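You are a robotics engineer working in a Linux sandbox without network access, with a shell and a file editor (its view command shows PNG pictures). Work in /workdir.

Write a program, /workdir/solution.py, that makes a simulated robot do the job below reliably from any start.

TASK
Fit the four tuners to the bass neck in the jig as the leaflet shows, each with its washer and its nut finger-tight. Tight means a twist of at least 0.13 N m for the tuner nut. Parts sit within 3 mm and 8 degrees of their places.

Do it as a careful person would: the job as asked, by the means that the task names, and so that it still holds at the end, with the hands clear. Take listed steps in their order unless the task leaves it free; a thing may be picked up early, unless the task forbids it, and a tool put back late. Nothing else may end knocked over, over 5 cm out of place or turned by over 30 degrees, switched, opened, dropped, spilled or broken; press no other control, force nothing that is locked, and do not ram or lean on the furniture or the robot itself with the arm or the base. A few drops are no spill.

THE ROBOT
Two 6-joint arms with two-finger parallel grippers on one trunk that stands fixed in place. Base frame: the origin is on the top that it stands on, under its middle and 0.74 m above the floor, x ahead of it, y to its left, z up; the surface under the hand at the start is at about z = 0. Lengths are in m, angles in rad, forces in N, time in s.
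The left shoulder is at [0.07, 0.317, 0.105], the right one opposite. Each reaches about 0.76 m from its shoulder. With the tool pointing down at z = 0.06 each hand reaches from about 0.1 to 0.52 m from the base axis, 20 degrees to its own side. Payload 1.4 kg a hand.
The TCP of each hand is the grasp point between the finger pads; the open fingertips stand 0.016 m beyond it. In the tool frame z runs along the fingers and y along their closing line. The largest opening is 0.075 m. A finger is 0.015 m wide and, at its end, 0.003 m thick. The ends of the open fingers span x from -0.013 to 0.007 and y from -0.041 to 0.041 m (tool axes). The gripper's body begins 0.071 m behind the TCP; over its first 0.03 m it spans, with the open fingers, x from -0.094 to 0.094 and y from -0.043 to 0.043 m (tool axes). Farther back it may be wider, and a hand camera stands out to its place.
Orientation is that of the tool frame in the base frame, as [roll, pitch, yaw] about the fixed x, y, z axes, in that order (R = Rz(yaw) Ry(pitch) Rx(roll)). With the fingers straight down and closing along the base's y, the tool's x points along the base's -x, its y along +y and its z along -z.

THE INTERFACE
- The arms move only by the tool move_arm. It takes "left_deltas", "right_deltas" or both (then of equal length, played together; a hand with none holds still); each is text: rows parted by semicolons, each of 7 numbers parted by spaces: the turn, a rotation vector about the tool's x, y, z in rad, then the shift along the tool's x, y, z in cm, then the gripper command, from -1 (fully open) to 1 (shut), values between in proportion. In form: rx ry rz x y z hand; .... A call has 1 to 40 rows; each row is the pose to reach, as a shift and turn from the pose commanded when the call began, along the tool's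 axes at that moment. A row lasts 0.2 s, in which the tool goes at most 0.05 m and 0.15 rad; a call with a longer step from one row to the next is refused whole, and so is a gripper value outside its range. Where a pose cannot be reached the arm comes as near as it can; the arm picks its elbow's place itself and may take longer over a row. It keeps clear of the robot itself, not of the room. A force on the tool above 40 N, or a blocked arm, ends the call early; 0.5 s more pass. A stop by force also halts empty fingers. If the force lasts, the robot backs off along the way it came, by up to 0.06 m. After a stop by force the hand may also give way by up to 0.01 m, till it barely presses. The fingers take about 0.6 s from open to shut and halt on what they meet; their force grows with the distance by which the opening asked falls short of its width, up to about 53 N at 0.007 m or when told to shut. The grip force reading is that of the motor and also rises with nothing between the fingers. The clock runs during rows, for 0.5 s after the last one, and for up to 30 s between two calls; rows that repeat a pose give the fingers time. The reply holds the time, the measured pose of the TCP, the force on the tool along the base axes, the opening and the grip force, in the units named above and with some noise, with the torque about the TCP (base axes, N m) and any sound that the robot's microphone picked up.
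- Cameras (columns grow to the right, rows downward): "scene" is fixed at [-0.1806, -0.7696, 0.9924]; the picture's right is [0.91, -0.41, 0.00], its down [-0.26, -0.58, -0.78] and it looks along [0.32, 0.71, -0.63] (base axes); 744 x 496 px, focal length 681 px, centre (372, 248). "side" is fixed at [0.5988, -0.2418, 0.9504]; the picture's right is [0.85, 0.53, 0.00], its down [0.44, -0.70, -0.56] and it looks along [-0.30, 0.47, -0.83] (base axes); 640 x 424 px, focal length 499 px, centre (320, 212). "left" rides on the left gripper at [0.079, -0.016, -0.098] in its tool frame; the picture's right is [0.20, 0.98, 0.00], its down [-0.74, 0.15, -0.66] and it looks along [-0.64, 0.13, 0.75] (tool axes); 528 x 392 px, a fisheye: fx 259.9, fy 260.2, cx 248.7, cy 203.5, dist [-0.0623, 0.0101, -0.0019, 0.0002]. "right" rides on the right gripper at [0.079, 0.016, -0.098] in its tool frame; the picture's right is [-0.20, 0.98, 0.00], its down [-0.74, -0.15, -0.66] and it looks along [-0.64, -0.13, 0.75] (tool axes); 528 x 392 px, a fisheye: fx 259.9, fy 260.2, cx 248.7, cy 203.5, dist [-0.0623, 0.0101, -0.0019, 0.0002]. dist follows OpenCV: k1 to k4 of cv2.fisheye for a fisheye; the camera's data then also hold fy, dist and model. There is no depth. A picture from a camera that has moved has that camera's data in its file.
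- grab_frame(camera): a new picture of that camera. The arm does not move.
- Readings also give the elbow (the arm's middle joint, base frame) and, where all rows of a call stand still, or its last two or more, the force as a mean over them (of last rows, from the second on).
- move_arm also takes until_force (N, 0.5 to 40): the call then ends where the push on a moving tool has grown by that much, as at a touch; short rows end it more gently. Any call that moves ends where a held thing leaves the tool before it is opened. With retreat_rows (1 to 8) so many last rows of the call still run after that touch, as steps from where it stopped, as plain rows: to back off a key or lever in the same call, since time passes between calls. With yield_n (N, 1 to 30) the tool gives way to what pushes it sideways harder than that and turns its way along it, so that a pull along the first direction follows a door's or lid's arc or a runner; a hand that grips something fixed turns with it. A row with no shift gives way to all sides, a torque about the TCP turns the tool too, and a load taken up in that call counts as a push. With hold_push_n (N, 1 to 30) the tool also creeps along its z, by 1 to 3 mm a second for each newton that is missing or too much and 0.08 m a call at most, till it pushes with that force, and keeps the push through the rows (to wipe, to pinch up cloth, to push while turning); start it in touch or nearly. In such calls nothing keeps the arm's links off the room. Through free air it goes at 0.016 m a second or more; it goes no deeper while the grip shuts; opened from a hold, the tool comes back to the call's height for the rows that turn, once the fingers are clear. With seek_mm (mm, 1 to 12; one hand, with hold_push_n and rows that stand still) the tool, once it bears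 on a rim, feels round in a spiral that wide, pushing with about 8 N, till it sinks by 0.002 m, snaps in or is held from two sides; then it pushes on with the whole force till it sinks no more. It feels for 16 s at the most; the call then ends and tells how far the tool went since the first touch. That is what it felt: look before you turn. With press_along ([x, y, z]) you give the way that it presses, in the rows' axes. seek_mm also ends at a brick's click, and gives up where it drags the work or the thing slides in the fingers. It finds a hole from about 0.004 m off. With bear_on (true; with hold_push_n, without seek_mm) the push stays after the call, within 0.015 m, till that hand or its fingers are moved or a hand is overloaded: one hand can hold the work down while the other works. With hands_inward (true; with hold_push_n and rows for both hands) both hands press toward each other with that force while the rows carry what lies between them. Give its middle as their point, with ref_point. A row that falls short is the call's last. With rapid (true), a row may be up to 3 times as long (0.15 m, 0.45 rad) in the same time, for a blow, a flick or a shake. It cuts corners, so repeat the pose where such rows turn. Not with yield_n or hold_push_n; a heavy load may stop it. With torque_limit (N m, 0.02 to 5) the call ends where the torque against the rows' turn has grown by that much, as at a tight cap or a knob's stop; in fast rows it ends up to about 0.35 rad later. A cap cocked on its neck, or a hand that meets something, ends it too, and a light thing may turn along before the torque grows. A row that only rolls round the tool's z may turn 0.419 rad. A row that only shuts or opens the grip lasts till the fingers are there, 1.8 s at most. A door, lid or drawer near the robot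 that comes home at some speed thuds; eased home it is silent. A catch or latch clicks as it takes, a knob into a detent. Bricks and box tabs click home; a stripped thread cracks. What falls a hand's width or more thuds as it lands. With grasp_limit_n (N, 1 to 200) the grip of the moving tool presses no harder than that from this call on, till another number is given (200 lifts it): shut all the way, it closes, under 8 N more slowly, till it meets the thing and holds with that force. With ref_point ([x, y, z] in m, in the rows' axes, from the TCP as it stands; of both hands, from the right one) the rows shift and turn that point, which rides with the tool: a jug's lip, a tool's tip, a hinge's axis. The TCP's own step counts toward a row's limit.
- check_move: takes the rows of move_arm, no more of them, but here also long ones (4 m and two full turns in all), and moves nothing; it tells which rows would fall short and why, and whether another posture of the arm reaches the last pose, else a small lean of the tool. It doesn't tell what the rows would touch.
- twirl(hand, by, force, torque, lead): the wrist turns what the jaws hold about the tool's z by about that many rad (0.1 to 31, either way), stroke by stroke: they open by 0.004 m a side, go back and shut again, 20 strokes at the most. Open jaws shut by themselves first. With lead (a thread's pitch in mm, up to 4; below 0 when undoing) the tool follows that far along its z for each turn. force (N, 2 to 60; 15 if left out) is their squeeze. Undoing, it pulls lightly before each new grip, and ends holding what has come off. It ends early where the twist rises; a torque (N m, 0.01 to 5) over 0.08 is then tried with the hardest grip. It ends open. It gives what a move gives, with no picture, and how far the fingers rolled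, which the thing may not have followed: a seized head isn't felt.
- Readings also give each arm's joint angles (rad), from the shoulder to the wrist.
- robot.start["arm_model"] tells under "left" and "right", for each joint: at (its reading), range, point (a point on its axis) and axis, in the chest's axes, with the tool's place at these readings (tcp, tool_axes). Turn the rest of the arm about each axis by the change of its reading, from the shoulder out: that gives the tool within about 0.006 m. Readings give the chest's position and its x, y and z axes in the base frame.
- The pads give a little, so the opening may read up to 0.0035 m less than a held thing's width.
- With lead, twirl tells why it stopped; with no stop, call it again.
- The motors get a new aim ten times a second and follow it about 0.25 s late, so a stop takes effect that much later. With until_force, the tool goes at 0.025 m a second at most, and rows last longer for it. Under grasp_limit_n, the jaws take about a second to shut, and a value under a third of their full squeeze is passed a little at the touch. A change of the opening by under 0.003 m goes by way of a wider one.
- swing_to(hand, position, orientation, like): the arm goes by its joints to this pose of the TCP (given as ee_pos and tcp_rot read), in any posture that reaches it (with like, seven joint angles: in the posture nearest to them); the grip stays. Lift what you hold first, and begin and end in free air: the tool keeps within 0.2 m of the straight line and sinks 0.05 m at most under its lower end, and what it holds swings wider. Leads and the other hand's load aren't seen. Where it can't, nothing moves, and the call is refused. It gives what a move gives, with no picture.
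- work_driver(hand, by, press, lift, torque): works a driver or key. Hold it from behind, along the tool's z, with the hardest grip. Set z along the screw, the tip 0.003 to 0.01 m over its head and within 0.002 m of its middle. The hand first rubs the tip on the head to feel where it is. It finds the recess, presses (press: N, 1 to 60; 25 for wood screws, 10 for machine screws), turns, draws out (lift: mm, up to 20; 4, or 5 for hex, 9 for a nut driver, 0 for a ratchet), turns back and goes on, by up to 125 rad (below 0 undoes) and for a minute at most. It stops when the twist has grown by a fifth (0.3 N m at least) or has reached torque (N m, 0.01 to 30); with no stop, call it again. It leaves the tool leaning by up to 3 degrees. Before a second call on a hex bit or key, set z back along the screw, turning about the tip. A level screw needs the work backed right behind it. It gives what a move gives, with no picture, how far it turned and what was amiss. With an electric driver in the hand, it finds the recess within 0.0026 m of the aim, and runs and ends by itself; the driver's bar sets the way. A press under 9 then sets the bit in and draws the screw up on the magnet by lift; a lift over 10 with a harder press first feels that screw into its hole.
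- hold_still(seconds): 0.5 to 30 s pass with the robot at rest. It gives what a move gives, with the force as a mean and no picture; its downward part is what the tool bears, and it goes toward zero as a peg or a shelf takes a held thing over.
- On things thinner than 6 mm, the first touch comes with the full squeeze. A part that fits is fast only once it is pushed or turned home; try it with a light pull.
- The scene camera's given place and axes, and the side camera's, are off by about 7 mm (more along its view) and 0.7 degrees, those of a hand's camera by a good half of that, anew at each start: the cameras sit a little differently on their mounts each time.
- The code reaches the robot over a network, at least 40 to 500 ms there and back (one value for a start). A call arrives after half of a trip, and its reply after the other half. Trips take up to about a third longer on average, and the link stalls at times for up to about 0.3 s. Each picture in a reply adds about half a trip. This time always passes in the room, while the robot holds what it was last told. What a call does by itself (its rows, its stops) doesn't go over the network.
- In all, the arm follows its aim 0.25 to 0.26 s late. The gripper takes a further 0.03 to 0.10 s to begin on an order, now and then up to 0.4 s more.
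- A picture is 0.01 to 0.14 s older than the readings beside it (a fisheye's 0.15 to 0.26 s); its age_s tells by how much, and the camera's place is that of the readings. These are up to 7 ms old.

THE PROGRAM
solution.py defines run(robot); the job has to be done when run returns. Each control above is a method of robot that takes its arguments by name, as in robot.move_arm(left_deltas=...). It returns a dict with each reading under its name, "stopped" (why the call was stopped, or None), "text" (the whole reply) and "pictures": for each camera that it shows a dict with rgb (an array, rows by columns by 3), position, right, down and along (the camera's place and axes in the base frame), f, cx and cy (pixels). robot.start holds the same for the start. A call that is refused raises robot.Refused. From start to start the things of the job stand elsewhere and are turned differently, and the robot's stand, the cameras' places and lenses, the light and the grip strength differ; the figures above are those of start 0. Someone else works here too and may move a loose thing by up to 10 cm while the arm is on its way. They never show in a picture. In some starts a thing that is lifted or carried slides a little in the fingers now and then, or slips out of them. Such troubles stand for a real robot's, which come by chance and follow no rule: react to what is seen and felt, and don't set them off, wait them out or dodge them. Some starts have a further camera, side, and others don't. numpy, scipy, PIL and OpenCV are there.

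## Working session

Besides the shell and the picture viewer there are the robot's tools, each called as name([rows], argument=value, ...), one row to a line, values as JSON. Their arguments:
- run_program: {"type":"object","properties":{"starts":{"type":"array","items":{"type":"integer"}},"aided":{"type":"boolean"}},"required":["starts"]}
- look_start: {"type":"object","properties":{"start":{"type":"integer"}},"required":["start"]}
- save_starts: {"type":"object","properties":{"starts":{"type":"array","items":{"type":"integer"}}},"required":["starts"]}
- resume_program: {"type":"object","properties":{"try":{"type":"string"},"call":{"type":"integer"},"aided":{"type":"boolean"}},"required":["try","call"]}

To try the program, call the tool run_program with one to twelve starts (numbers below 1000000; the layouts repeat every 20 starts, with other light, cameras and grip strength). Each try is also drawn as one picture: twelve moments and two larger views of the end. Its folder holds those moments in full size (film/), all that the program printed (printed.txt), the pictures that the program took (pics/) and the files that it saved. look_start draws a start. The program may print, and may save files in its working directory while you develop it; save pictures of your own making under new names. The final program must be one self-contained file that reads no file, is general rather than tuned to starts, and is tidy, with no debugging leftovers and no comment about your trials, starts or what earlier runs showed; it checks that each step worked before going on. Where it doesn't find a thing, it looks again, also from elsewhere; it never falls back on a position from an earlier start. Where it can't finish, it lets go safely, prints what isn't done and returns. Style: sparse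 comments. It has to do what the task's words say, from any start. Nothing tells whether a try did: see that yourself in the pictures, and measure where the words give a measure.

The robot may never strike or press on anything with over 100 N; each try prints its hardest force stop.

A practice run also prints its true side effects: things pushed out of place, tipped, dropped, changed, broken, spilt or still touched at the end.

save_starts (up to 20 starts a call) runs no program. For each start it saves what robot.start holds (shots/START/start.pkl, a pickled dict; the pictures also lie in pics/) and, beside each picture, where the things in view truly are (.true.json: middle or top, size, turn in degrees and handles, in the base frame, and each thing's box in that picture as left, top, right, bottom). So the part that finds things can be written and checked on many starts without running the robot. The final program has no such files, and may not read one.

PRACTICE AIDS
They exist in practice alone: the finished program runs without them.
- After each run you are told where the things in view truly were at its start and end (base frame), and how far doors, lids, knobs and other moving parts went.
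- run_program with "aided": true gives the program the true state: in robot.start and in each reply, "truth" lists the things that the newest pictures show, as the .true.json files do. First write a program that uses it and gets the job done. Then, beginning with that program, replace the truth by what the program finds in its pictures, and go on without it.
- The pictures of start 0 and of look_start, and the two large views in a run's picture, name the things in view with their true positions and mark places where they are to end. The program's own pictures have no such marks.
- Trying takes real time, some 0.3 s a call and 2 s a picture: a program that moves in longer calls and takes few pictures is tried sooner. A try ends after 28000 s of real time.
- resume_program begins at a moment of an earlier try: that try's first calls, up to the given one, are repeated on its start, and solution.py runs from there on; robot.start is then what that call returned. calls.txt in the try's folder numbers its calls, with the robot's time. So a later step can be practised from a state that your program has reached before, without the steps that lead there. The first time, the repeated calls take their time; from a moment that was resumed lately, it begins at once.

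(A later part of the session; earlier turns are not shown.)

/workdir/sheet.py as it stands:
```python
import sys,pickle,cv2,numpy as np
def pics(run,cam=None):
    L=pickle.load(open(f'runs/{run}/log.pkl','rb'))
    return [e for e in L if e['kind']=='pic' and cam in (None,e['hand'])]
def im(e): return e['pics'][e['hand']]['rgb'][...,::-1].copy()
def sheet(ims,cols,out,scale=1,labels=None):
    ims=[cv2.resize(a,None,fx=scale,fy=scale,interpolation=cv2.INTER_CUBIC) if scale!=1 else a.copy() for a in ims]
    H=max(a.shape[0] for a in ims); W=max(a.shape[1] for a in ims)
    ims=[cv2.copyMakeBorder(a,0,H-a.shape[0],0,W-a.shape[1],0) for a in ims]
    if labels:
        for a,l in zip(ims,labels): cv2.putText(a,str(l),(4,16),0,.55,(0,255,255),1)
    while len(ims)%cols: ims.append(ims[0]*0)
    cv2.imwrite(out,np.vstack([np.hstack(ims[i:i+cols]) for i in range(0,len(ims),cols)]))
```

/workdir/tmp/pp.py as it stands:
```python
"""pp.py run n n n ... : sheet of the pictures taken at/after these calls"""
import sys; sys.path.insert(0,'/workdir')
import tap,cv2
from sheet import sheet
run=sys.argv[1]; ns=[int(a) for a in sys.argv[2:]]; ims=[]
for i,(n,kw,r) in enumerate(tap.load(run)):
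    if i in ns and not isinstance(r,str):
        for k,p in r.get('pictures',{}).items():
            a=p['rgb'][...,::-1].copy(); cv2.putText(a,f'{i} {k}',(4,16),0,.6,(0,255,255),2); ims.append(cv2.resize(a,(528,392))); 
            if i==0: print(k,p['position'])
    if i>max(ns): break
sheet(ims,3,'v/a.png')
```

```bash
cd /workdir; cat src/g_job.py
```

```text
# ---------------------------------------------------------------- the job

NECK_SEAT, OVER_POSTS, BALANCE, PEG_SPAN = .024, .088, .198, .052
TURN = 2 * np.pi
NUT_TURNS, NUT_TWIST = 6, .22  # from the top of the thread to the washer; N m beyond the wrist's friction


class Neck:
    name, width, weight, solids = 'neck', .049, 2.8, SOLIDS['neck']
    stuck = False


class Job(Hands):
    def __init__(self, robot):
        super().__init__(robot)
        self.checked, self.leeway, self.tight, self.board_places = False, .0016, set(), []

    @property
    def jig(self):
        return self.estimate.pose('jig')

    @property
    def board(self):
        return self.estimate.pose('board')

    def fitted(self, kind):
        return [part for part in self.parts if part.kind is kind and part.post is not None]

    def open_posts(self, kind):
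        return sorted({0, 1, 2, 3} - {part.post for part in self.fitted(kind)})

    def missing(self):
        return [kind for kind in (Tuner, Washer, Nut) if len(self.loose(kind)) < len(self.open_posts(kind))]

    def peer(self, arm, u, v, z):
        """Looks at the jig's head from above."""
        self.park(self.other(arm))
        arm.opening = .004
        self.rise(arm, at(self.jig, (u, v, z)), yaw_of(self.jig))
        return self.look(arm)

    # ------------------------------------------------------------ finding and tidying

    def lumps(self, views, spot):
        """Nuts that lean on something and mirror it too much to be made out; they still cover the table."""
        area, fixtures = np.repeat(spot[:2], 2) + [-.03, .0295, -.03, .0295], self.fixtures()
        grid = np.mgrid[area[0]:area[1]:MM, area[2]:area[3]:MM, 0:1].reshape(3, -1).T
        table, known = np.swapaxes([view.without(self.solids()).plan(view.table, area, .008, MM) for view in views], 0, 1)
        covered = ((table * known).max(0) < .5) & (known.sum(0) > 1)
        covered &= openness(grid, fixtures + self.solids()).reshape(covered.shape) > .002
        patches = zip(*cv2.connectedComponentsWithStats(covered.astype(np.uint8))[2:])
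        places = [grid[0] + [y * MM, x * MM, 0] for (_, _, *sides, size), (x, y) in patches
                  if 130 < size < 480 and 9 < min(sides) and max(sides) < 28]
        return [Part(LeaningNut, flat(*p)) for p in places
                if norm((p - spot)[:2]) < .012 and any(inside(solid, p, .02) for solid in fixtures)]

    def inspect(self, spots):
        """Looks closely at spots for a washer or nut that is missing."""
        for spot in spots:
            if {Washer, Nut} & set(self.missing()):
                log('inspect', spot / MM)
                views = self.look_round(spot, .05)
                if not self.admit(views, spot, [Washer, Nut, LeaningNut, UprightNut]):
                    self.parts += self.lumps(views, spot)

    def inspect_posts(self):
        """Finds a washer or nut that has come to sit on a post by itself."""
        kind = Washer if self.open_posts(Washer) else Nut
        views = self.look_round(self.jig[:3, 3], .11) if self.neck_on and kind in self.missing() else []
        for post in self.open_posts(kind) if views else ():
            seen = [self.round_post(view, post) for view in views]
            if kind is Washer:
                part = Part(Washer, self.on_post(post, 0)) if self.has_washer(seen, post) else None
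            else:
                part = recognise(seen, self.on_post(post, 0)[:3, 3], Nut, self.on_post(post, .007)[2, 3])
            if part and apart(part.T, self.on_post(post, 0)) < .003:
                part.post, part.arm, part.turned = post, self.fitter, 0
                part.heading = yaw_of(inv(self.on_post(post, 0)) @ part.T)
                self.parts.append(part)

    def seek(self):
        """Looks for missing parts: where they were lost, on the posts, at odd glints, and then everywhere."""
        while self.hints and self.missing():
            hint = self.hints.pop()
            log('seek', hint / MM)
            self.discover(self.look_round(hint, .12))
            self.glints.sort(key=lambda p: norm(p - hint))
        self.inspect_posts()
        self.inspect(self.glints[:4])
        if self.missing():
            self.survey()
            self.inspect(self.glints[:6])
        self.searched = self.undone()

    def awkward(self):
        """The nuts and washers that cannot be picked up, or lie where a tuner or the neck is to go."""
        room, margin = (self.reserved()[2:], .014) if self.open_posts(Tuner) else (self.reserved(), .034)
        return [part for part in self.loose(Nut) + self.loose(Washer)
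                if part.stuck or (not self.neck_on and abs(part.T[2, 3] - WASHER_SEAT) > .0005 and part.doubts < 2
                                  and any(inside(solid, part.middle, margin) for solid in room))]

    def tidy(self):
        part = self.awkward()[0]
        if part.stuck or not self.shift(part):
            self.rake(part)
        part.doubts += 1

    def key_room(self, board):
        """The room between the tuners' keys and the pegs of a board that stands so."""
        pegs = at(board, np.array([(s * u, v, 0) for u, v in PEGS for s in (1, -1)]) * MM)
        return openness(pegs, self.reserved()).min() - Washer.width / 2

    def board_goal(self, riders):
        """A place near its first one where the peg board is clear of the keys and of everything else."""
        start, home = self.board, self.board_places[0]
        others = self.fixtures(['jig', 'neck']) + [s for part in self.parts if part not in riders for s in part.solids()]

        def worth(T):
            rims = (at(nudged(start, way * gap(T, start)), board_shape()[:, :3]) for way in (.5, 1))
            free = sum(min(openness(rim, others).min(), -self.strangeness(rim).max(), .005) for rim in rims)
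            return min(self.key_room(T), .012) + 2 * free - .1 * apart(T, home)

        return max((flat(*shift) @ home for r in (.02, .028, .036) for shift in ring(r, 24)), key=worth)

    def drag_board(self):
        """Draws the peg board by two bare pegs out of the way of the tuners' keys."""
        self.board_places.append(self.board)
        riders = [part for part in self.loose(Loose) if inside(self.fixtures(['board'])[0], part.middle, .012)]
        goal, obstacles, points = self.board_goal(riders), self.obstacles(), hand_points(PEG_SPAN + SPARE)
        grasps = [flat(.019, v, .0095) @ fingertips(heading, 0) for v in (-.04, 0, .04) for heading in (0, np.pi)]
        effort, arm, grasp = min(((self.effort(arm, self.board @ grasp, points, obstacles, .04), arm, grasp)
                                  for arm in self.arms for grasp in grasps), key=lambda option: option[0])
        log('drag', arm.name, round(effort, 2), mm(gap(goal, self.board)), self.key_room(goal) / MM, grasp[:3, 3] / MM)
        if effort == np.inf:
            raise Trouble('there is no way to take hold of the peg board')
        self.park(self.other(arm))
        arm.opening = PEG_SPAN + SPARE
        self.travel(arm, raised(self.board @ grasp, .03))
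        self.look(arm)
        arm.line(raised(self.board @ grasp, .008))
        arm.settle(self.board @ grasp, .0015)
        arm.grip(0)
        log(' grip', arm.width / MM, arm.miss(self.board @ grasp) / MM, arm.force)
        if abs(arm.width - PEG_SPAN) > .005:
            raise Trouble('the fingers missed the pegs')
        self.parts = [part for part in self.parts if part not in riders]
        self.estimate.place('board', goal, None)
        arm.line(goal @ grasp, .15)
        log(' dragged', arm.miss(goal @ grasp) / MM, arm.force)
        arm.grip(PEG_SPAN + SPARE)
        self.withdraw(arm, .05)
        self.survey()

    # ------------------------------------------------------------ tuners

    def tipped(self, post, side, tip, short, z):
        """A tuner with one inner corner of its housing tipped down, `short` of that corner of its pocket."""
        corner = np.array([-12.2, 12.5 if side > 0 else -16.8, 0]) * MM
        turn = np.array([-6 * side, -7, 0]) * DEG * tip
        return self.pocket(post) @ frame(corner + [short, -side * short, z], turn) @ frame(-corner)

    def seat_tuner(self):
        """Tips one corner into the pocket, slides it home and lowers the rest."""
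        posts, self.checked = self.open_posts(Tuner), False
        arm = self.fetch(Tuner, [self.pocket(post) for post in posts], .03)
        part = arm.part
        efforts = {(post, side): sum(self.stance(arm, part, arm.hold, [T], .03)[0] for T in (
            self.pocket(post), self.tipped(post, side, 1, .0025, .002))) for post in posts for side in (-1, 1)}
        post, side = min(efforts, key=efforts.get)
        for _ in range(3):
            self.travel(arm, self.tipped(post, side, 1, .0025, .025) @ inv(arm.hold))
            if not self.check_hold(arm) and not self.fickle:
                raise Trouble('a tuner sits oddly in the fingers')
            inward, grasp = self.pocket(post)[:3, :3] @ (-1, side, 0), inv(arm.hold)
            arm.settle(self.tipped(post, side, 1, .0025, .007) @ grasp, .0012, arm.hold[:3, 3])
            for tip, short, z, sideways, downward in ((1, .0025, .001, 0, 1.5), (1, -.0007, .001, 2.5, 2),
                                                      (0, -.0007, 0, 2.5, 3)):
                arm.line(self.tipped(post, side, tip, short, z) @ grasp, .2, sideways * inward - downward * UP)
            arm.shake(arm.aim_for(arm.joints(self.pocket(post) @ grasp), -2 * UP), .6, 8)
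            log(' home', post, side, mm(gap(inv(self.pocket(post)) @ part.T, np.eye(4))), arm.force)
            if part.T[2, 3] < POCKET_FLOOR + .0014:
                break
            arm.line(raised(arm.tool, .015), .3)
            side = -side if efforts[post, -side] < np.inf else side
        else:
            raise Trouble('a tuner does not sink into its pocket')
        self.let_go(arm)
        part.T, part.post = self.pocket(post), post
        self.withdraw(arm, .082)

    def check_tuners(self):
        views = [self.peer(self.right, .005, v, .13) for v in (-.06, .05)]
        for part in self.fitted(Tuner):
            seen = [view.without(self.solids(part)) for view in views]
            T, agreement = best(agrees(seen, Part(Tuner, nudged(part.T, np.r_[shift, 0, 0, 0])), Tuner.spread,
                                       (5, 4, 3, 2, 2, 2), False) for shift in np.r_[ring(0, 1), ring(.003, 6)])
            log(' tuner', part.post, round(agreement, 2), mm(gap(inv(part.T) @ T, np.eye(4))))
            if part.doubts < 3 and (agreement < .5 or apart(T, part.T) > self.leeway):
                part.T, part.post, part.doubts = T, None, part.doubts + 1
        self.checked = not self.open_posts(Tuner)

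    # ------------------------------------------------------------ the neck

    def neck_grasp(self, arm):
        """The tool pose on the neck's shaft with which the whole way is easiest."""
        start, goal = self.estimate.pose('neck'), raised(self.jig, NECK_SEAT)
        way = start, raised(start, .055), raised(self.jig, OVER_POSTS), goal
        obstacles, points = Obstacles(self.fixtures(['jig', 'board']) + self.solids()), hand_points(Neck.width + SPARE)
        found = []
        for shift in (0, -.01, .01, -.02, .02):
            for pitch in np.arange(0, 46, 5) * DEG:
                grasp = flat(0, BALANCE + shift, .004) @ fingertips(-np.pi / 2, pitch)
                slack = min(room(arm.joints(T @ grasp)) for T in way)
                if slack > .05 and min(obstacles.clearance(at(T @ grasp, points)) for T in (start, goal)) > .002:
                    found.append((grasp, -2 * pitch - 40 * abs(shift) - 6 * max(.2 - slack, 0) - self.whim()))
        if not found:
            raise Trouble('there is no way to take hold of the neck')
        log('neck grasp', best(found)[1], best(found)[0][:3, 3] / MM, tilt_of(best(found)[0]) / DEG)
        return best(found)[0]

    def confirm_neck(self, arm):
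        view = self.look(arm)
        view = view if 'neck' in view.agreed else self.look(arm)
        shaft = at(self.estimate.pose('neck'), [(u, v, .028) for u in (-.012, .012) for v in np.arange(.12, .24, .005)])
        there = (sample(view.table, view.project(shaft)) * view.sees(shaft)).mean() < .2
        if 'neck' not in view.agreed and (view.agreed or not there):
            self.estimate.marks['neck'].shape = None
            raise Trouble('the neck is no longer where it was')

    def sight_neck(self, eye):
        """Measures how the neck lies in the left hand. Returns how far it has slid."""
        arm, view = self.left, self.picture(eye).without(eye.solids())
        guess, fits = arm.tool @ arm.hold, []
        for slide in (0, .007, .014, .021, -.007):
            fits.append(fit([view], neck_shape(True), raised(guess, -slide), (.005, .005, .01, .05, .03, .03),
                            (10, 8, 6, 4, 3, 2, 2)))
            if fits[-1][1] > .7:
                break
        T, agreement = best(fits)
        log(' neck', eye.name, round(agreement, 2), mm(gap(T @ flat(0, BALANCE), guess @ flat(0, BALANCE))),
            'on jig', mm(gap(inv(self.jig) @ T, np.eye(4))), arm.force)
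        if agreement < .4 or not arm.holds:
            raise Trouble('the neck is not seen in the hand')
        arm.part.T, arm.hold = T, inv(arm.tool) @ T
        return norm(at(T, (0, BALANCE, 0)) - at(guess, (0, BALANCE, 0)))

    def lift_neck(self):
        """Takes the neck at its balance, and again if it slides."""
        arm = self.left
        grasp = self.neck_grasp(arm)
        arm.opening = Neck.width + SPARE
        self.travel(arm, raised(self.estimate.pose('neck') @ grasp, .055))
        self.look(arm)
        arm.line(raised(self.estimate.pose('neck') @ grasp, .04))
        for _ in range(4):
            self.confirm_neck(arm)
            T = self.estimate.pose('neck') @ grasp
            arm.line(raised(T, .008))
            arm.settle(T, .002)
            self.look(arm)
            neck = Part(Neck, self.estimate.pose('neck'))
            hold = inv(arm.tool) @ neck.T
            arm.grip(0)
            log(' grip', arm.width / MM, arm.miss(T) / MM, arm.force)
            arm.carry(neck, hold)
            arm.line(raised(T, .025), .3)
            if self.sight_neck(arm) < .005:
                return
            arm.line(self.estimate.pose('neck') @ inv(arm.hold), .3)
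            self.let_go(arm)
            self.estimate.place('neck', self.estimate.pose('neck'), neck_shape(True), (.003, .003, 1e-5, 1e-5, 1e-5, .02))
            self.withdraw(arm, .045)
        raise Trouble('the neck keeps sliding in the fingers')

    def return_neck(self):
        arm, home, way = self.left, self.estimate.pose('neck'), []
        if apart(arm.part.T, self.jig) < .09:
            way += [raised(arm.part.T, OVER_POSTS - arm.part.T[2, 3]), self.jig @ flat(.11, 0, OVER_POSTS)]
        if apart(arm.part.T, home) > .02:
            way += [self.jig @ flat(.11, 0, .055), raised(home, .05)]
        for T in way + [home]:
            arm.line(arm.leaned(T @ inv(arm.hold), 0), .3)
        self.let_go(arm)

    def lower_neck(self, goal, within, tries):
        """Steers the headstock to a pose under the eye of the right hand; whether it got down that far."""
        arm = self.left
        log('level', gap(inv(self.jig) @ goal, np.eye(4))[:3] / MM)
        for _ in range(tries):
            arm.settle(goal @ inv(arm.hold), within, arm.hold[:3, 3], 2)
            self.sight_neck(self.right)
            if norm(gap(arm.part.T, goal)[:3] * [1, 1, .4]) < within:
                break
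        return arm.part.T[2, 3] < goal[2, 3] + .008

    def sink_neck(self, over, *levels):
        """Lines the headstock up over a step in the posts and takes it down, a little aside if it hangs."""
        for aside in np.r_[ring(0, 2), ring(.001, 4, 0, np.pi / 2)]:
            centre = self.jig @ frame(aside)
            self.lower_neck(raised(centre, over), .001, 3)
            if all(self.lower_neck(raised(centre, level), .002, 2) for level in levels):
                return
        self.leeway *= .75
        for part in self.fitted(Tuner):
            part.doubts = 2
        raise Trouble('the headstock has caught on a tuner')

    def fit_neck(self):
        arm, jig = self.left, self.jig
        self.peer(self.right, .035, -.01, .15)
        self.lift_neck()
        for places in ((raised(arm.part.T, .03), jig @ flat(.11, 0, .055)),
                       (jig @ flat(.11, 0, OVER_POSTS), raised(jig, OVER_POSTS))):
            up, over = (T @ inv(arm.hold) for T in places)
            arm.follow(arm.straight(up), arm.straight(over, up), pace=.4)
            self.sight_neck(arm)
        self.sight_neck(self.right)
        self.sink_neck(.072, .057)
        self.sink_neck(.051, .042, .032, .022)
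        self.let_go(arm)
        self.estimate.place('neck', raised(jig, NECK_SEAT), neck_shape(False), (.001, .001, .001, .01, .01, .005))
        self.estimate.marks['jig'].shape, self.neck_on = None, True
        self.withdraw(arm, .075)
        views = [self.peer(self.right, .01, v, .13) for v in (.06, -.05)]
        miss = gap(self.estimate.pose('neck'), raised(jig, NECK_SEAT))
        log(' neck at', mm(miss))
        if not any('neck' in view.agreed for view in views) or norm(miss[:3]) > .0045:
            self.estimate.marks['jig'].shape, self.estimate.marks['neck'].shape = jig_shape(), None
            self.neck_on = self.checked = False
            raise Trouble('the neck does not lie in the jig')

    # ------------------------------------------------------------ washers and nuts

    def on_post(self, post, z, yaw=0.):
        """The pose on a post at a height over the headstock."""
        return self.estimate.pose('neck') @ flat(*np.array(HOLES[post]) * MM, HEAD_TOP + z, yaw)

    def round_post(self, view, post):
        return view.without([at(self.on_post(post, 0), prism(polygon(5.5, 8), 0, 28) * MM)])

    def has_washer(self, views, post):
        face = at(self.on_post(post, 0), ring(.0102, 24, .002))
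        bare = np.concatenate([sample(view.wood, view.project(face))[view.sees(face)] for view in views])
        log(' washer', post, len(bare), round(float(bare.mean()), 2) if len(bare) else None)
        return len(bare) > 4 and bare.mean() < .5

    def thread_on(self, kind, z, push):
        """Brings a washer or a nut down a free post to a height."""
        post = self.open_posts(kind)[0]
        places = [self.on_post(post, .005, yaw) for yaw in np.arange(0, 360, 15) * DEG]
        arm = self.fetch(kind, places, .045)
        part = arm.part
        yaw = yaw_of(inv(self.on_post(post, 0)) @ self.stance(arm, part, arm.hold, places, .045)[1])
        self.travel(arm, self.on_post(post, .04, yaw) @ inv(arm.hold))
        self.check_hold(arm)
        grasp, point = inv(arm.hold), arm.hold[:3, 3]
        arm.settle(self.on_post(post, .034, yaw) @ grasp, .0012, point)
        arm.line(self.on_post(post, .016, yaw) @ grasp, .25)
        log(' post', post, mm(gap(part.T, self.on_post(post, .016, yaw))), arm.force)
        arm.settle(self.on_post(post, .013, yaw) @ grasp, .0007, point)
        for harder in (0, 1.5, 3):
            arm.shake(arm.aim_for(arm.joints(self.on_post(post, z, yaw) @ grasp), -(push + harder) * UP))
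            log(' down', mm(gap(part.T, self.on_post(post, 0, yaw))), arm.force)
            if arm.holds and part.T[2, 3] < self.on_post(post, z + .003)[2, 3]:
                return arm, part, post
        raise Trouble(f'a {kind.name} has not gone down its post')

    def fit_washer(self):
        arm, washer, post = self.thread_on(Washer, .005, 0)
        self.let_go(arm)
        self.withdraw(arm, .082)
        washer.T, washer.post = self.on_post(post, 0), post
        if not self.has_washer([self.round_post(self.look(arm), post)], post):
            self.lose(washer)
            raise Trouble('a washer is not seen on its post')

    def start_nut(self):
        arm, nut, post = self.thread_on(Nut, .008, 3)
        arm.carry(None)
        nut.post, nut.arm, nut.turned, nut.heading = post, arm, 0, yaw_of(self.tips(arm, post))

    def tips(self, arm, post):
        """Where the fingertips stand and head, seen from the foot of a post."""
        return inv(self.on_post(post, 0)) @ arm.tool @ frame(TIP) @ FLIP

    def astride(self, post, z, *headings):
        """Upright tool poses round a post, from one heading to another."""
        count = int(np.ptp(headings) / .15) + 1
        return [self.on_post(post, z) @ fingertips(h, 0) for h in np.linspace(headings[-1], headings[0], count, False)][::-1]

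    def wrist_span(self, arm, post, heading):
        """The headings between which the hand can turn round a post, from the given one."""
        ends = [heading] * 2
        for i, step in enumerate((-DEG, DEG)):
            for _ in range(270):
                T = self.astride(post, .005, ends[i] + 3 * step)[0]
                if room(arm.joints(T)) < .02 or arm.reach(at(T, CAMERA)) < .085:
                    break
                ends[i] += step
        return ends

    def tighten_nut(self):
        """Runs a nut down its thread in long strokes, then creeps on until it resists enough."""
        nut = next(nut for nut in self.fitted(Nut) if nut.post not in self.tight)
        arm, post, sixth, low, drags, creep = nut.arm, nut.post, TURN / 6, .0045, [.05], 0
        ahead = arm.outward(self.on_post(post, 0)[:3, 3]) - yaw_of(self.on_post(post, 0))
        heading = ahead + (1.1 + wrap(nut.heading - ahead - 1.1, sixth) if arm.opening > 0 else wrap(nut.heading - ahead))
        last, first = self.wrist_span(arm, post, heading)
        if arm.opening > 0:
            self.park(self.other(arm))
            arm.opening, heading = Nut.width + .014, first - (first - heading) % sixth
            self.travel(arm, self.astride(post, .04, heading)[0])
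            self.look(arm)
            arm.line(self.astride(post, low, heading)[0])
        while nut.turned < (NUT_TURNS + 4) * TURN:
            if heading < last + 5 * DEG or arm.opening > 0:
                arm.grip(Nut.width + .014)
                start, heading = heading, heading + (first - heading) // sixth * sixth
                arm.follow(self.astride(post, low, start, heading))
                arm.grip(0)
                if arm.width < Nut.width - .004:
                    self.lose(nut)
                    raise Trouble('a nut is not on its post')
            goal, limit = (heading - 4 * DEG, {}) if creep else (last, {'torque_limit': .15})
            try:
                arm.follow(self.astride(post, max(self.tips(arm, post)[2, 3], low - .001), heading, goal), push=-2 * UP, **limit)
                drags += [] if creep else [arm.twist]
            except Stopped as stop:
                if 'torque' not in str(stop):
                    raise
                goal, creep = last + (yaw_of(self.tips(arm, post)) - last + 1) % TURN - 1, 6
            nut.turned += heading - goal
            heading = nut.heading = goal
            twist = arm.twist - np.median(drags)
            log(' turn', round(nut.turned / TURN, 2), self.tips(arm, post)[:3, 3] / MM, arm.force, arm.twist, round(arm.width / MM, 1))
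            if twist > NUT_TWIST and creep:
                break
            creep = 5 if twist > .08 else max(creep - 1, 0)
        arm.grip(Nut.width + .014)
        self.withdraw(arm, .082)
        nut.T = self.on_post(post, Washer.height)
        if not (NUT_TURNS - 1.5) * TURN < nut.turned < (NUT_TURNS + 4) * TURN:
            raise Trouble('a nut does not run down its thread')
        self.tight.add(post)

    # ------------------------------------------------------------ one step after another

    def undone(self):
        counts = {'tuners to seat': len(self.open_posts(Tuner)), 'neck to fit': int(not self.neck_on),
                  'washers to put on': len(self.open_posts(Washer)), 'nuts to tighten': 4 - len(self.tight)}
        return ', '.join(f'{count} {what}' for what, count in counts.items() if count)

    def next_step(self):
        if self.ground is False or self.estimate.marks['neck'].shape is None:
            return self.survey
        if len(self.fitted(Nut)) > len(self.tight):
            return self.tighten_nut
        if self.missing() and self.searched != self.undone():
            return self.seek
        if self.open_posts(Tuner) and self.key_room(self.board) < .002 and len(self.board_places) < 3:
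            return self.drag_board
        if self.awkward():
            return self.tidy
        if self.neck_on:
            return self.fit_washer if self.open_posts(Washer) else self.start_nut
        if self.open_posts(Tuner):
            return self.seat_tuner
        return self.fit_neck if self.checked else self.check_tuners

    def recover(self):
        """Lays down what the hands hold and draws them back."""
        self.searched = None
        for arm in self.arms:
            part = arm.part
            if part and part.kind is Neck:
                self.estimate.marks['neck'].shape, self.checked = None, False
            if arm.holds:
                self.return_neck() if part.kind is Neck else self.put_aside(arm)
            elif part:
                arm.carry(None)
                if part.kind is not Neck:
                    self.lose(part)
            if arm.opening == 0:
                arm.grip(min(arm.width + SPARE, OPEN))
            self.withdraw(arm, .09)

    def give_up(self, arm):
        """Lowers what a hand still holds until it rests, and lets go."""
        if arm.holds:
            with suppress(Stopped):
                arm.follow(arm.straight(raised(arm.tool, -arm.part.T[2, 3])), pace=.2, until_force=8)
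        if arm.opening == 0:
            arm.carry(None)
            arm.grip(min(arm.width + SPARE, OPEN))

    def work(self):
        steps, troubles, troubled = Counter(), Counter(), False
        while (troubled or self.undone()) and steps[self.undone()] < 40 + 3 * troubled:
            stage = self.undone()
            steps[stage], self.fickle = steps[stage] + 1, min(.4 * troubles[stage], 1.2)
            try:
                step = self.recover if troubled else self.next_step()
                step()
                troubled = False
                mark(self, step.__name__)
                log('parts', *(f'{p.kind.__name__[0]}{(p.middle / MM).round().astype(int)}' for p in self.parts if p.post is None)) if step.__name__ in ('survey', 'seek') else 0  # log
            except Trouble as trouble:
                print(f'Trouble: {trouble}.')
                troubles[stage], troubled = troubles[stage] + 1, True
        for arm in self.arms:
            try:
                self.give_up(arm)
                self.park(arm)
            except Trouble as trouble:
                print(f'Trouble: {trouble}.')
        print(f'Not done: {self.undone()}.' if self.undone() else 'All four tuners are fitted.')


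def run(robot):
    job = Job(robot)
    job.wake()
    job.work()
```

```bash
cd /workdir; export OMP_NUM_THREADS=1 OPENBLAS_NUM_THREADS=1; sed -n 1,330p runs/025_start65/log.txt | awk -F'[][ ]' '$2>=60' | cut -c1-190 | head -190; cat runs/025_start65/printed.txt | tail -5
```

```text
[61 142]  home 2 1 [-0.9 -2.1 -0.5 -0.5 -0.1 -0.1] [-1.  -0.3 -0.4]
[64 146] MARK seat_tuner
[64 146] shift tuner left 0.3 [365.4 250.7  -0. ] 0
[67 160] look left {'neck', 'board'}  [-0.  -0.5 -0.2 -0.   0.  -0. ]
[67 160]  confirm tuner 0.77 [ 0.4  1.   0.  -0.  -0.   0.7]
[68 164]  down [0.2 0.1 1.3] [ 0.3 -0.5  1.6]
[69 165]  grip tuner 12.9 [-0.3 -0.   0.9] [ 1.  -0.3  2.4]
[71 166] look left {'neck', 'board'}  [ 0.1 -0.1  0.1 -0.  -0.  -0. ]
[71 166]  hold 0.84 [-0.1 -0.1 -0.4  0.1  1.  -0.3] 12.9
[71 166]  to [160. 110.   0.]
[73 171] look left {'jig', 'neck', 'board'}  [ 0.2  0.2  0.2  0.  -0.   0.1]
[73 171]  hold 0.85 [ 0.1  0.   0.1  0.  -1.7  0.1] 12.9
[74 174]  put [-0.2 -0.7 -0.4] [-1.5  0.  -0.1]
[76 177] fetch tuner right 0.62 [160.4 109.7   0. ] 0
[79 187] look right {'jig', 'neck', 'board'}  [-0.8  0.2 -0.2 -0.   0.   0.1]
[79 187]  confirm tuner 0.82 [-1.5 -1.   0.   0.   0.  -0.5]
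[80 190]  down [-0.4  1.5  1.8] [0.2 0.5 0.7]
[81 191]  grip tuner 12.7 [-0.8  1.4  1.8] [ 0.2 -0.5  0.9]
[83 193] look right {'jig'} {'neck', 'board'} [-0.1 -0.1 -0.1 -0.  -0.   0. ]
[83 193]  hold 0.82 [-0.6 -0.8 -0.2 -0.9 -0.8 -3. ] 12.7
[84 196] [] [-1.  -3.8 -1.5]
[84 196] Trouble: the right arm stopped: stopped in row 9 (right hand): the held thing left the tool; the commanded pose is now the measured one.
[86 198] MARK recover
[86 198] seek [196.7  80.1 113. ]
[91 210] look left {'jig', 'neck', 'board'}  [-0.3 -0.6  0.2 -0.   0.2 -0.1]
[93 214] look left {'jig', 'neck', 'board'}  [-0.4 -0.5  0.  -0.  -0.  -0.1]
[95 218] look left {'jig', 'neck', 'board'}  [-0.1  0.2 -0.   0.   0.1 -0. ]
[98 229] look right {'jig'}  [ 0.5 -0.5  0.3 -0.1 -0.1 -0.1]
[100 231] look right {'jig'}  [ 0.1 -0.1  0.  -0.  -0.  -0. ]
[102 234] look right {'jig'}  [ 0.4 -0.2  0.1  0.  -0.   0. ]
[102 234] neck [ 475.4 -173.6] 0.8
[102 234] board [349.5  32.5] 0.81
[104 238] look right {'jig', 'neck', 'board'}  [-0.2  0.3  0.   0.  -0.   0.1]
[106 241] look right {'jig', 'neck', 'board'}  [-0.1  0.1  0.1  0.  -0.   0. ]
[108 245] look right {'jig', 'neck', 'board'}  [ 0.   0.3 -0.1  0.  -0.   0. ]
[110 247] look right {'jig', 'neck', 'board'}  [-0.3  0.1 -0.  -0.   0.   0. ]
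[113 254] look left {'jig', 'neck', 'board'}  [ 0.2 -0.  -0.1 -0.   0.   0. ]
[115 256] look left {'jig', 'neck', 'board'}  [-0.4  0.1 -0.1  0.   0.1 -0.1]
[117 259] look left {'jig', 'neck', 'board'}  [ 0.3 -0.   0.2 -0.  -0.1  0. ]
[119 262] look left {'jig', 'neck', 'board'}  [ 0.1  0.1 -0.   0.   0.   0. ]
[121 265] look left {'neck', 'board'}  [-0.   0.2 -0.1 -0.   0.   0. ]
[122 276] MARK seek
[122 276] parts W[337 -29  16] W[333  11  16] W[328  50  16] W[324  90  16] T[363 394  27] T[252 348  27] N[382  60  12] N[ 363 -101    4] N[294 207   3] N[286  53   4] T[552 -95  27] T[103 
[122 276] fetch tuner right 2.75 [102.8  67.2  -0. ] 10
[125 284] look right {'jig'}  [ 0.1  0.   0.1  0.  -0.   0. ]
[125 284]  confirm tuner 0.0 [1.1 0.5 0.  0.  0.  1.8]
[125 284]  shaded 0.33 [1.1 0.5 0.  0.  0.  2. ]
[126 284] look right {'jig'}  [-0. -0. -0. -0. -0.  0.]
[126 284]  confirm tuner 0.0 [2.1 0.7 0.  0.  0.  1.1]
[126 284]  shaded 0.41 [2.  0.7 0.  0.  0.  1.1]
[126 284] Trouble: a tuner is no longer where it was.
[128 288] MARK recover
[128 288] shift tuner right 2.45 [552.3 -94.6   0. ] 45
[130 297] look right {'neck'}  [ 0.9 -0.8  2.  -0.  -0.3  0. ]
[130 297]  confirm tuner 0.24 [-2.2  0.3 -0.   0.   0.  -1.9]
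[130 297]  shaded 0.14 [ 0.2 -0.3  0.  -0.  -0.  -0.4]
[131 297] look right {'neck'}  [-0.2 -0.5  0.5 -0.1 -0.1  0. ]
[131 297]  confirm tuner 0.27 [-0.8 -0.3 -0.   0.  -0.  -2. ]
[131 297]  shaded 0.11 [-0.  -0.5 -0.   0.   0.  -1.3]
[131 297] Trouble: a tuner is no longer where it was.
[133 301] MARK recover
[133 301] seek [552.3 -94.6  27. ]
[135 306] look right {'neck', 'board'} {'jig'} [-0.2 -0.9 -0.4 -0.   0.1 -0. ]
[137 310] look right {'neck', 'board'}  [-0.1 -0.4 -0.5 -0.   0.1 -0.1]
[139 314] look right {'jig', 'neck', 'board'}  [-0.4 -0.1 -0.9 -0.1  0.1  0. ]
[139 314] seek [102.8  67.2  27. ]
[142 325] look left {'jig', 'board'}  [-0.9 -0.1 -0.2  0.1  0.1 -0.1]
[144 329] look left {'jig', 'board'}  [ 0.1 -0.   0.1 -0.  -0.  -0. ]
[146 333] look left {'jig'}  [0.1 0.1 0.1 0.  0.  0. ]
[149 344] look right {'jig'}  [ 0.1 -0.1  0.1  0.  -0.  -0.1]
[151 347] look right {'jig'}  [-0.1  0.8  0.1  0.  -0.1  0.1]
[153 350] look right {'jig'}  [ 0.7 -0.4  0.3  0.  -0.1 -0.1]
[153 350] neck [ 475.3 -173.4] 0.84
[153 350] board [349.4  33. ] 0.78
[155 353] look right {'jig', 'neck', 'board'}  [ 0.5 -0.3  0.3  0.  -0.  -0.1]
[157 355] look right {'jig', 'neck', 'board'}  [ 0.2  0.1  0.3  0.1 -0.  -0.1]
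[159 358] look right {'jig', 'neck', 'board'}  [-0.3  0.7 -0.2 -0.   0.1  0.1]
[161 361] look right {'jig', 'neck', 'board'}  [-0.2 -0.1 -0.2 -0.   0.   0. ]
[164 368] look left {'jig', 'neck', 'board'}  [ 0.1  0.3 -0.2  0.   0.  -0. ]
[166 371] look left {'jig', 'neck', 'board'}  [-0.1  0.   0.1 -0.   0.  -0. ]
[168 374] look left {'jig', 'neck', 'board'}  [ 0.3 -0.1  0.2 -0.  -0.1 -0. ]
[170 377] look left {'jig', 'neck', 'board'}  [0. 0. 0. 0. 0. 0.]
[172 380] look left {'jig', 'neck', 'board'}  [-0.2  0.1 -0.1 -0.   0.1  0. ]
[173 390] MARK seek
[173 390] parts W[337 -29  16] W[333  11  16] W[328  50  16] W[324  90  16] T[363 394  27] T[252 348  27] N[382  60  12] N[ 363 -101    4] N[294 207   3] N[286  53   4]
[173 390] shift tuner left 0.37 [252.  347.9   0. ] 0
[175 400] look left {'jig', 'board'}  [ 0.3  0.1  0.1  0.  -0.   0. ]
[175 400]  confirm tuner 0.86 [ 0.8  0.1  0.  -0.  -0.  -0.4]
[176 403]  down [-0.6 -0.7 -0.6] [-0.2  0.   1.6]
[177 404]  grip tuner 12.9 [-0.9 -0.4 -0.9] [0.5 0.1 1.7]
[179 406] look left {'jig', 'board'}  [-0.1 -0.  -0.1  0.   0.  -0. ]
[179 406]  hold 0.86 [-0.3  0.5  0.   1.1 -0.9  0.6] 12.9
[179 406]  to [160. 110.   0.]
[181 411] look left {'jig', 'neck', 'board'}  [-0.1 -0.2  0.1 -0.  -0.  -0.1]
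[181 411]  hold 0.82 [ 0.5  0.2 -0.1 -0.5 -0.8 -0.5] 12.9
[182 413]  put [ 2.4  0.1 20.8] [ 1.3  0.3 17.1]
[183 417]  settle [ 2.8 -0.1 20.8] [-1.1 -2.  -2.5  4.   2.6 -3. ]
[185 420] fetch tuner right 0.7 [162.3 109.8   0. ] 0
[189 433] look right {'jig', 'board'}  [-0.1  0.1  0.   0.   0.   0. ]
[189 433]  confirm tuner 0.19 [-0.6  0.5  0.  -0.  -0.  -0.7]
[189 433]  shaded 0.19 [-1.7  0.3  0.  -0.  -0.  -1.6]
[190 433] look right {'jig', 'board'}  [ 0.  0.  0. -0. -0.  0.]
[190 433]  confirm tuner 0.15 [-1.6  1.6  0.  -0.   0.  -0.7]
[190 433]  shaded 0.18 [-1.   0.2  0.  -0.  -0.  -2. ]
[190 433] Trouble: a tuner is no longer where it was.
[192 437] MARK recover
[192 437] seek [162.3 109.8  27. ]
[195 448] look left {'jig', 'neck', 'board'}  [-0.4 -0.4  0.1 -0.   0.  -0.2]
[197 452] look left {'jig', 'neck', 'board'}  [-0.4 -0.3 -0.   0.   0.  -0.2]
[199 455] look left {'jig', 'board'}  [-0.1  0.1 -0.1  0.   0.  -0. ]
[202 467] look right {'jig'}  [-0.  -0.2 -0.1 -0.   0.  -0. ]
[204 470] look right {'jig'}  [-0.1 -0.1 -0.1 -0.   0.   0. ]
[206 473] look right {'jig'}  [ 0.6 -0.5  0.2  0.  -0.1 -0.1]
[206 473] neck [ 475.7 -173.2] 0.85
[206 473] board [349.5  32.8] 0.83
[208 476] look right {'jig', 'neck', 'board'}  [-0.1  0.3  0.   0.  -0.   0. ]
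[210 480] look right {'jig', 'neck', 'board'}  [-0.3  0.2  0.2  0.  -0.   0.1]
[212 483] look right {'jig', 'neck', 'board'}  [-0.1  0.5 -0.1  0.   0.   0.1]
[214 486] look right {'jig', 'neck', 'board'}  [-0.2 -0.  -0.1 -0.   0.1  0. ]
[217 492] look left {'jig', 'neck', 'board'}  [ 0.5  0.4 -0.1  0.  -0.   0.1]
[219 495] look left {'jig', 'board'}  [-0.2  0.  -0.   0.   0.  -0. ]
[221 499] look left {'neck', 'board'}  [ 0.1 -0.3  0.2 -0.  -0.1 -0. ]
[223 502] look left {'jig', 'neck', 'board'}  [-0.2  0.1 -0.1  0.   0.1  0. ]
[225 505] look left {'neck', 'board'}  [ 0.1 -0.2  0.1 -0.  -0.  -0. ]
[226 516] MARK seek
[226 516] parts W[337 -29  16] W[333  11  16] W[328  50  16] W[324  90  16] T[363 394  27] N[382  60  12] N[ 363 -101    4] N[294 207   3] N[286  53   4]
[226 516] shift tuner left 0.67 [362.6 393.8   0. ] 0
[228 525] look left {'neck', 'board'}  [-0.   0.  -0.1  0.   0.   0. ]
[228 525]  confirm tuner 0.88 [ 0.6  1.1 -0.  -0.  -0.  -0.2]
[229 528]  down [ 0.9 -0.8  2.3] [-0.1  0.5  0.9]
[230 529]  grip tuner 12.7 [ 0.8 -0.8  1.5] [0.8 0.3 2.1]
[232 531] look left {'board'}  [ 0.1  0.1  0.   0.  -0.   0. ]
[232 531]  hold 0.82 [-0.1  0.   0.   0.3 -0.9 -0.8] 12.7
[232 531]  to [160. 110.   0.]
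[233 535] [] [-1.   1.4 -0.1]
[233 535] Trouble: the left arm stopped: stopped in row 14 (left hand): the held thing left the tool; the commanded pose is now the measured one.
[236 540] MARK recover
[236 540] seek [233.6 137.8  56.1]
[239 543] look left {'jig', 'neck', 'board'}  [ 0.1 -0.4 -0.1 -0.  -0.  -0.1]
[241 548] look left {'jig', 'neck', 'board'}  [ 0.  -0.1  0.  -0.  -0.   0. ]
[243 551] look left {'jig', 'neck', 'board'}  [-0.4 -0.1 -0.1  0.   0.1 -0.1]
[247 562] look right {'jig'}  [ 0.1 -0.3 -0.  -0.   0.  -0. ]
[249 565] look right {'jig'}  [-0.2  0.3 -0.1  0.   0.   0. ]
[251 568] look right {'jig'}  [ 0.2 -0.1  0.2  0.  -0.   0. ]
[251 568] neck [ 475.4 -173.1] 0.84
[251 568] board [349.4  32.7] 0.81
[253 571] look right {'jig', 'neck', 'board'}  [-0.2  0.3 -0.   0.  -0.   0. ]
[255 574] look right {'jig', 'neck', 'board'}  [-0.1 -0.   0.1 -0.  -0.   0. ]
[257 577] look right {'jig', 'neck', 'board'}  [-0.1  0.3 -0.2 -0.   0.   0. ]
[259 580] look right {'jig', 'neck', 'board'}  [ 0.1 -0.3 -0.1 -0.   0.  -0.1]
[262 587] look left {'jig', 'neck', 'board'}  [ 0.3  0.2 -0.1  0.  -0.   0.1]
[264 590] look left {'jig', 'neck', 'board'}  [ 0.2 -0.1  0.2 -0.  -0.1  0. ]
[266 593] look left {'jig', 'neck', 'board'}  [-0.  -0.3  0.1 -0.  -0.  -0. ]
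[268 596] look left {'jig', 'neck', 'board'}  [ 0.   0.1 -0.   0.   0.   0. ]
[270 599] look left {'neck', 'board'}  [-0.  -0.  -0.1 -0.   0.   0. ]
[271 609] MARK seek
[271 609] parts W[337 -29  16] W[333  11  16] W[328  50  16] W[324  90  16] N[382  60  12] N[ 363 -101    4] N[294 207   3] N[286  53   4] T[326 247  27]
[271 609] shift tuner left 0.36 [325.8 247.3  -0. ] 0
[273 619] look left {'jig', 'neck', 'board'}  [ 0.3  0.6 -0.1  0.  -0.   0.2]
[273 619]  confirm tuner 0.82 [-0.7  0.2  0.   0.   0.   0.9]
[274 622]  down [-0.3  0.4  1.2] [ 0.1 -0.6  1.6]
[275 624]  grip tuner 12.5 [-1.   1.2 -0.5] [-0.2  0.2  2.3]
[277 625] look left {'jig', 'board'} {'neck'} [-0.5  0.  -0.3  0.   0.1 -0. ]
[277 625]  hold 0.89 [-0.   0.6 -0.2  1.2 -1.4  0.9] 12.5
[277 625]  to [160. 110.   0.]
[279 630] look left {'jig', 'neck', 'board'}  [-0.3 -0.2  0.  -0.   0.  -0.1]
[279 630]  hold 0.68 [ 0.2  0.1  0.1 -0.9  1.1  1.5] 12.5
[280 632]  put [ 1.6 -0.1  0.2] [-0.8 -0.7  0.6]
[282 635] fetch tuner right 0.9 [162.2 110.5   0. ] 0
[285 646] look right {'jig', 'board'}  [-0.   0.1  0.1  0.  -0.   0. ]
[285 646]  confirm tuner 0.68 [-2.  -2.2 -0.  -0.  -0.   1.7]
[286 649]  down [-1.2 -1.4 -2.6] [0.1 0.9 0.1]
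[287 653]  settle [-0.4 -1.8 -1.6] [-0.1  1.6  4.8 -0.9 -0.1 -1.2]
[288 654]  grip tuner 12.9 [-0.8 -1.5 -1.6] [-0.5 -0.  -0.1]
[290 656] look right {'jig', 'board'}  [-0.2 -0.  -0.7 -0.1  0.   0. ]
[290 656]  hold 0.76 [-0.6  0.6 -0.1  0.2  0.3  0.3] 12.9
[292 661] look right {'jig', 'neck', 'board'}  [ 0.4  0.1  0.  -0.  -0.1  0. ]
[292 661]  hold 0.79 [ 0.4 -0.   0.3  0.4 -0.1 -1. ] 12.9
[293 665]  settle [ 0.2 -1.3 -0.9] [ 0.5  1.4  2.2 -1.3  3.1  0.5]
[294 669]  settle [ 1.2 -1.2 -0.5] [-0.1  1.3  2.2 -2.6  4.7  0.1]
[295 673]  settle [ 0.4 -0.2  0. ] [ 0.5  0.4  2.2 -3.   5.9  0.9]
[299 682]  home 1 1 [ 0.6 -1.5 -0.7 -0.5 -0.2  0.1] [-0.2 -0.1 -0.4]
[302 686] MARK seat_tuner
[304 690] look right {'jig'}  [ 0.   0.1  0.1  0.  -0.  -0. ]
[306 693] look right {'jig'}  [ 0.1  0.1  0.1  0.  -0.   0. ]
[308 696] look right {'jig'}  [ 0.2 -0.1  0.1  0.  -0.  -0. ]
[308 696] neck [ 475.  -173.7] 0.83
[308 696] board [349.4  32.8] 0.81
[310 700] look right {'jig', 'neck', 'board'}  [-0.2  0.  -0.1 -0.   0.   0. ]
[312 702] look right {'jig', 'neck', 'board'}  [ 0.1  0.5 -0.   0.1 -0.   0. ]
```

View /workdir/runs/025_start65/film.png

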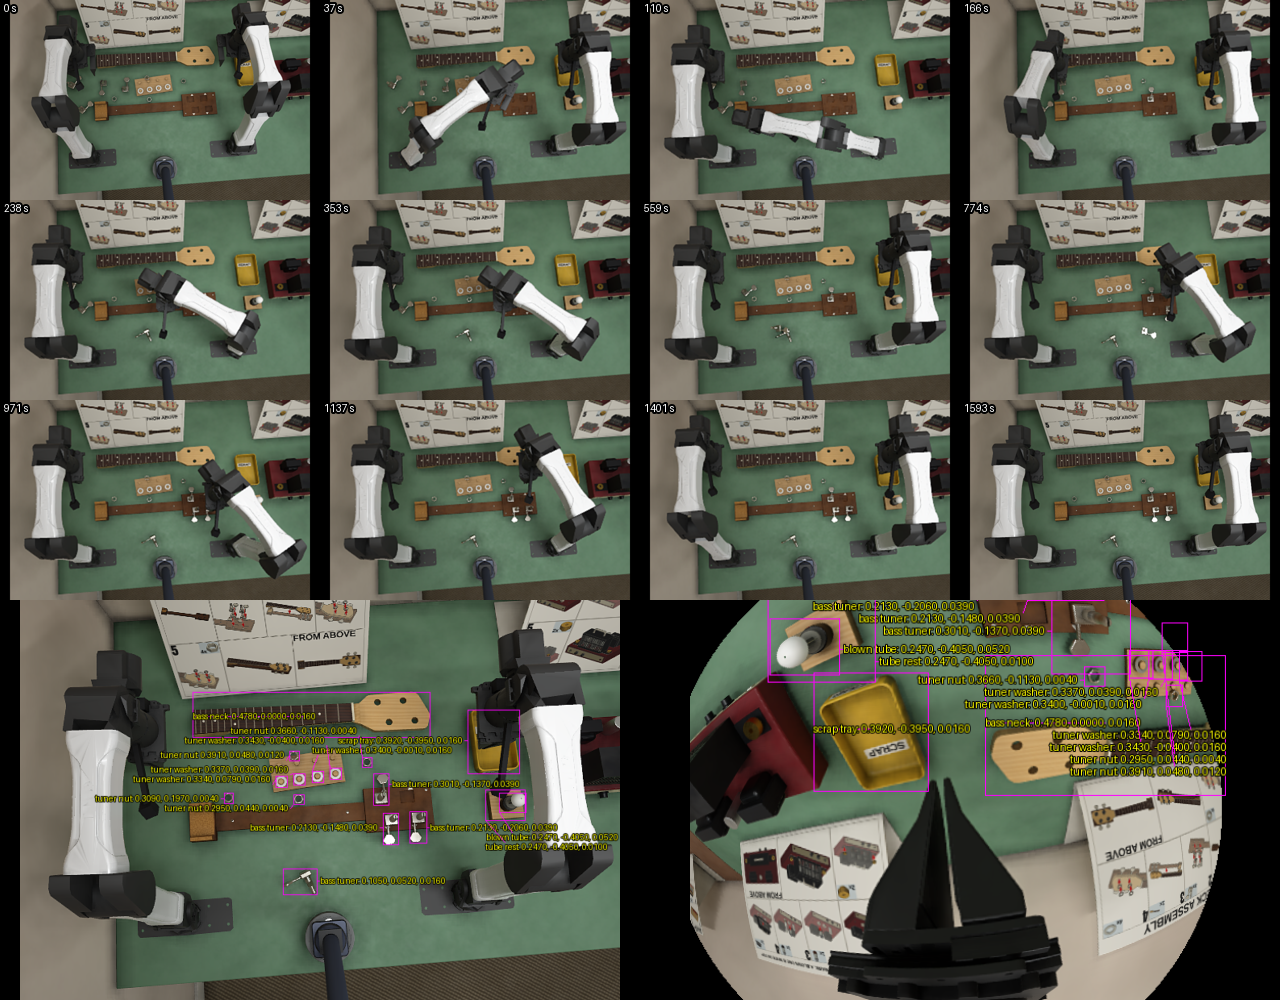

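```bash
cd /workdir; export OMP_NUM_THREADS=1 OPENBLAS_NUM_THREADS=1; cat tmp/crop.py; python tmp/pp.py 025_start65 91 93 95 125 142 144 146 181 189 195 197 199
```

```text
"""crop.py run n,n,.. x y z : crops round a point"""
import sys; sys.path.insert(0,'/workdir')
from rp import *
run=sys.argv[1]; ns=[int(n) for n in sys.argv[2].split(',')]; p=np.array(sys.argv[3:6],float)*MM; own(run); b=upto(run,ns[0]-1,ns[-1]); ims=[]
for v in b.looks:
    if v.n>=ns[0] and (len(ns)==2 or v.n in ns) and v.sees(p[None])[0] and norm(v.eye-p)<.33:
        im=crop(cv2.resize(v.rgb[...,::-1],None,fx=5,fy=5,interpolation=cv2.INTER_CUBIC),v,p,5,36).copy(); cv2.putText(im,f'{v.n}',(4,24),0,.8,(0,255,255),2); ims.append(im)
sheet(ims,5,'v/a.png')
```

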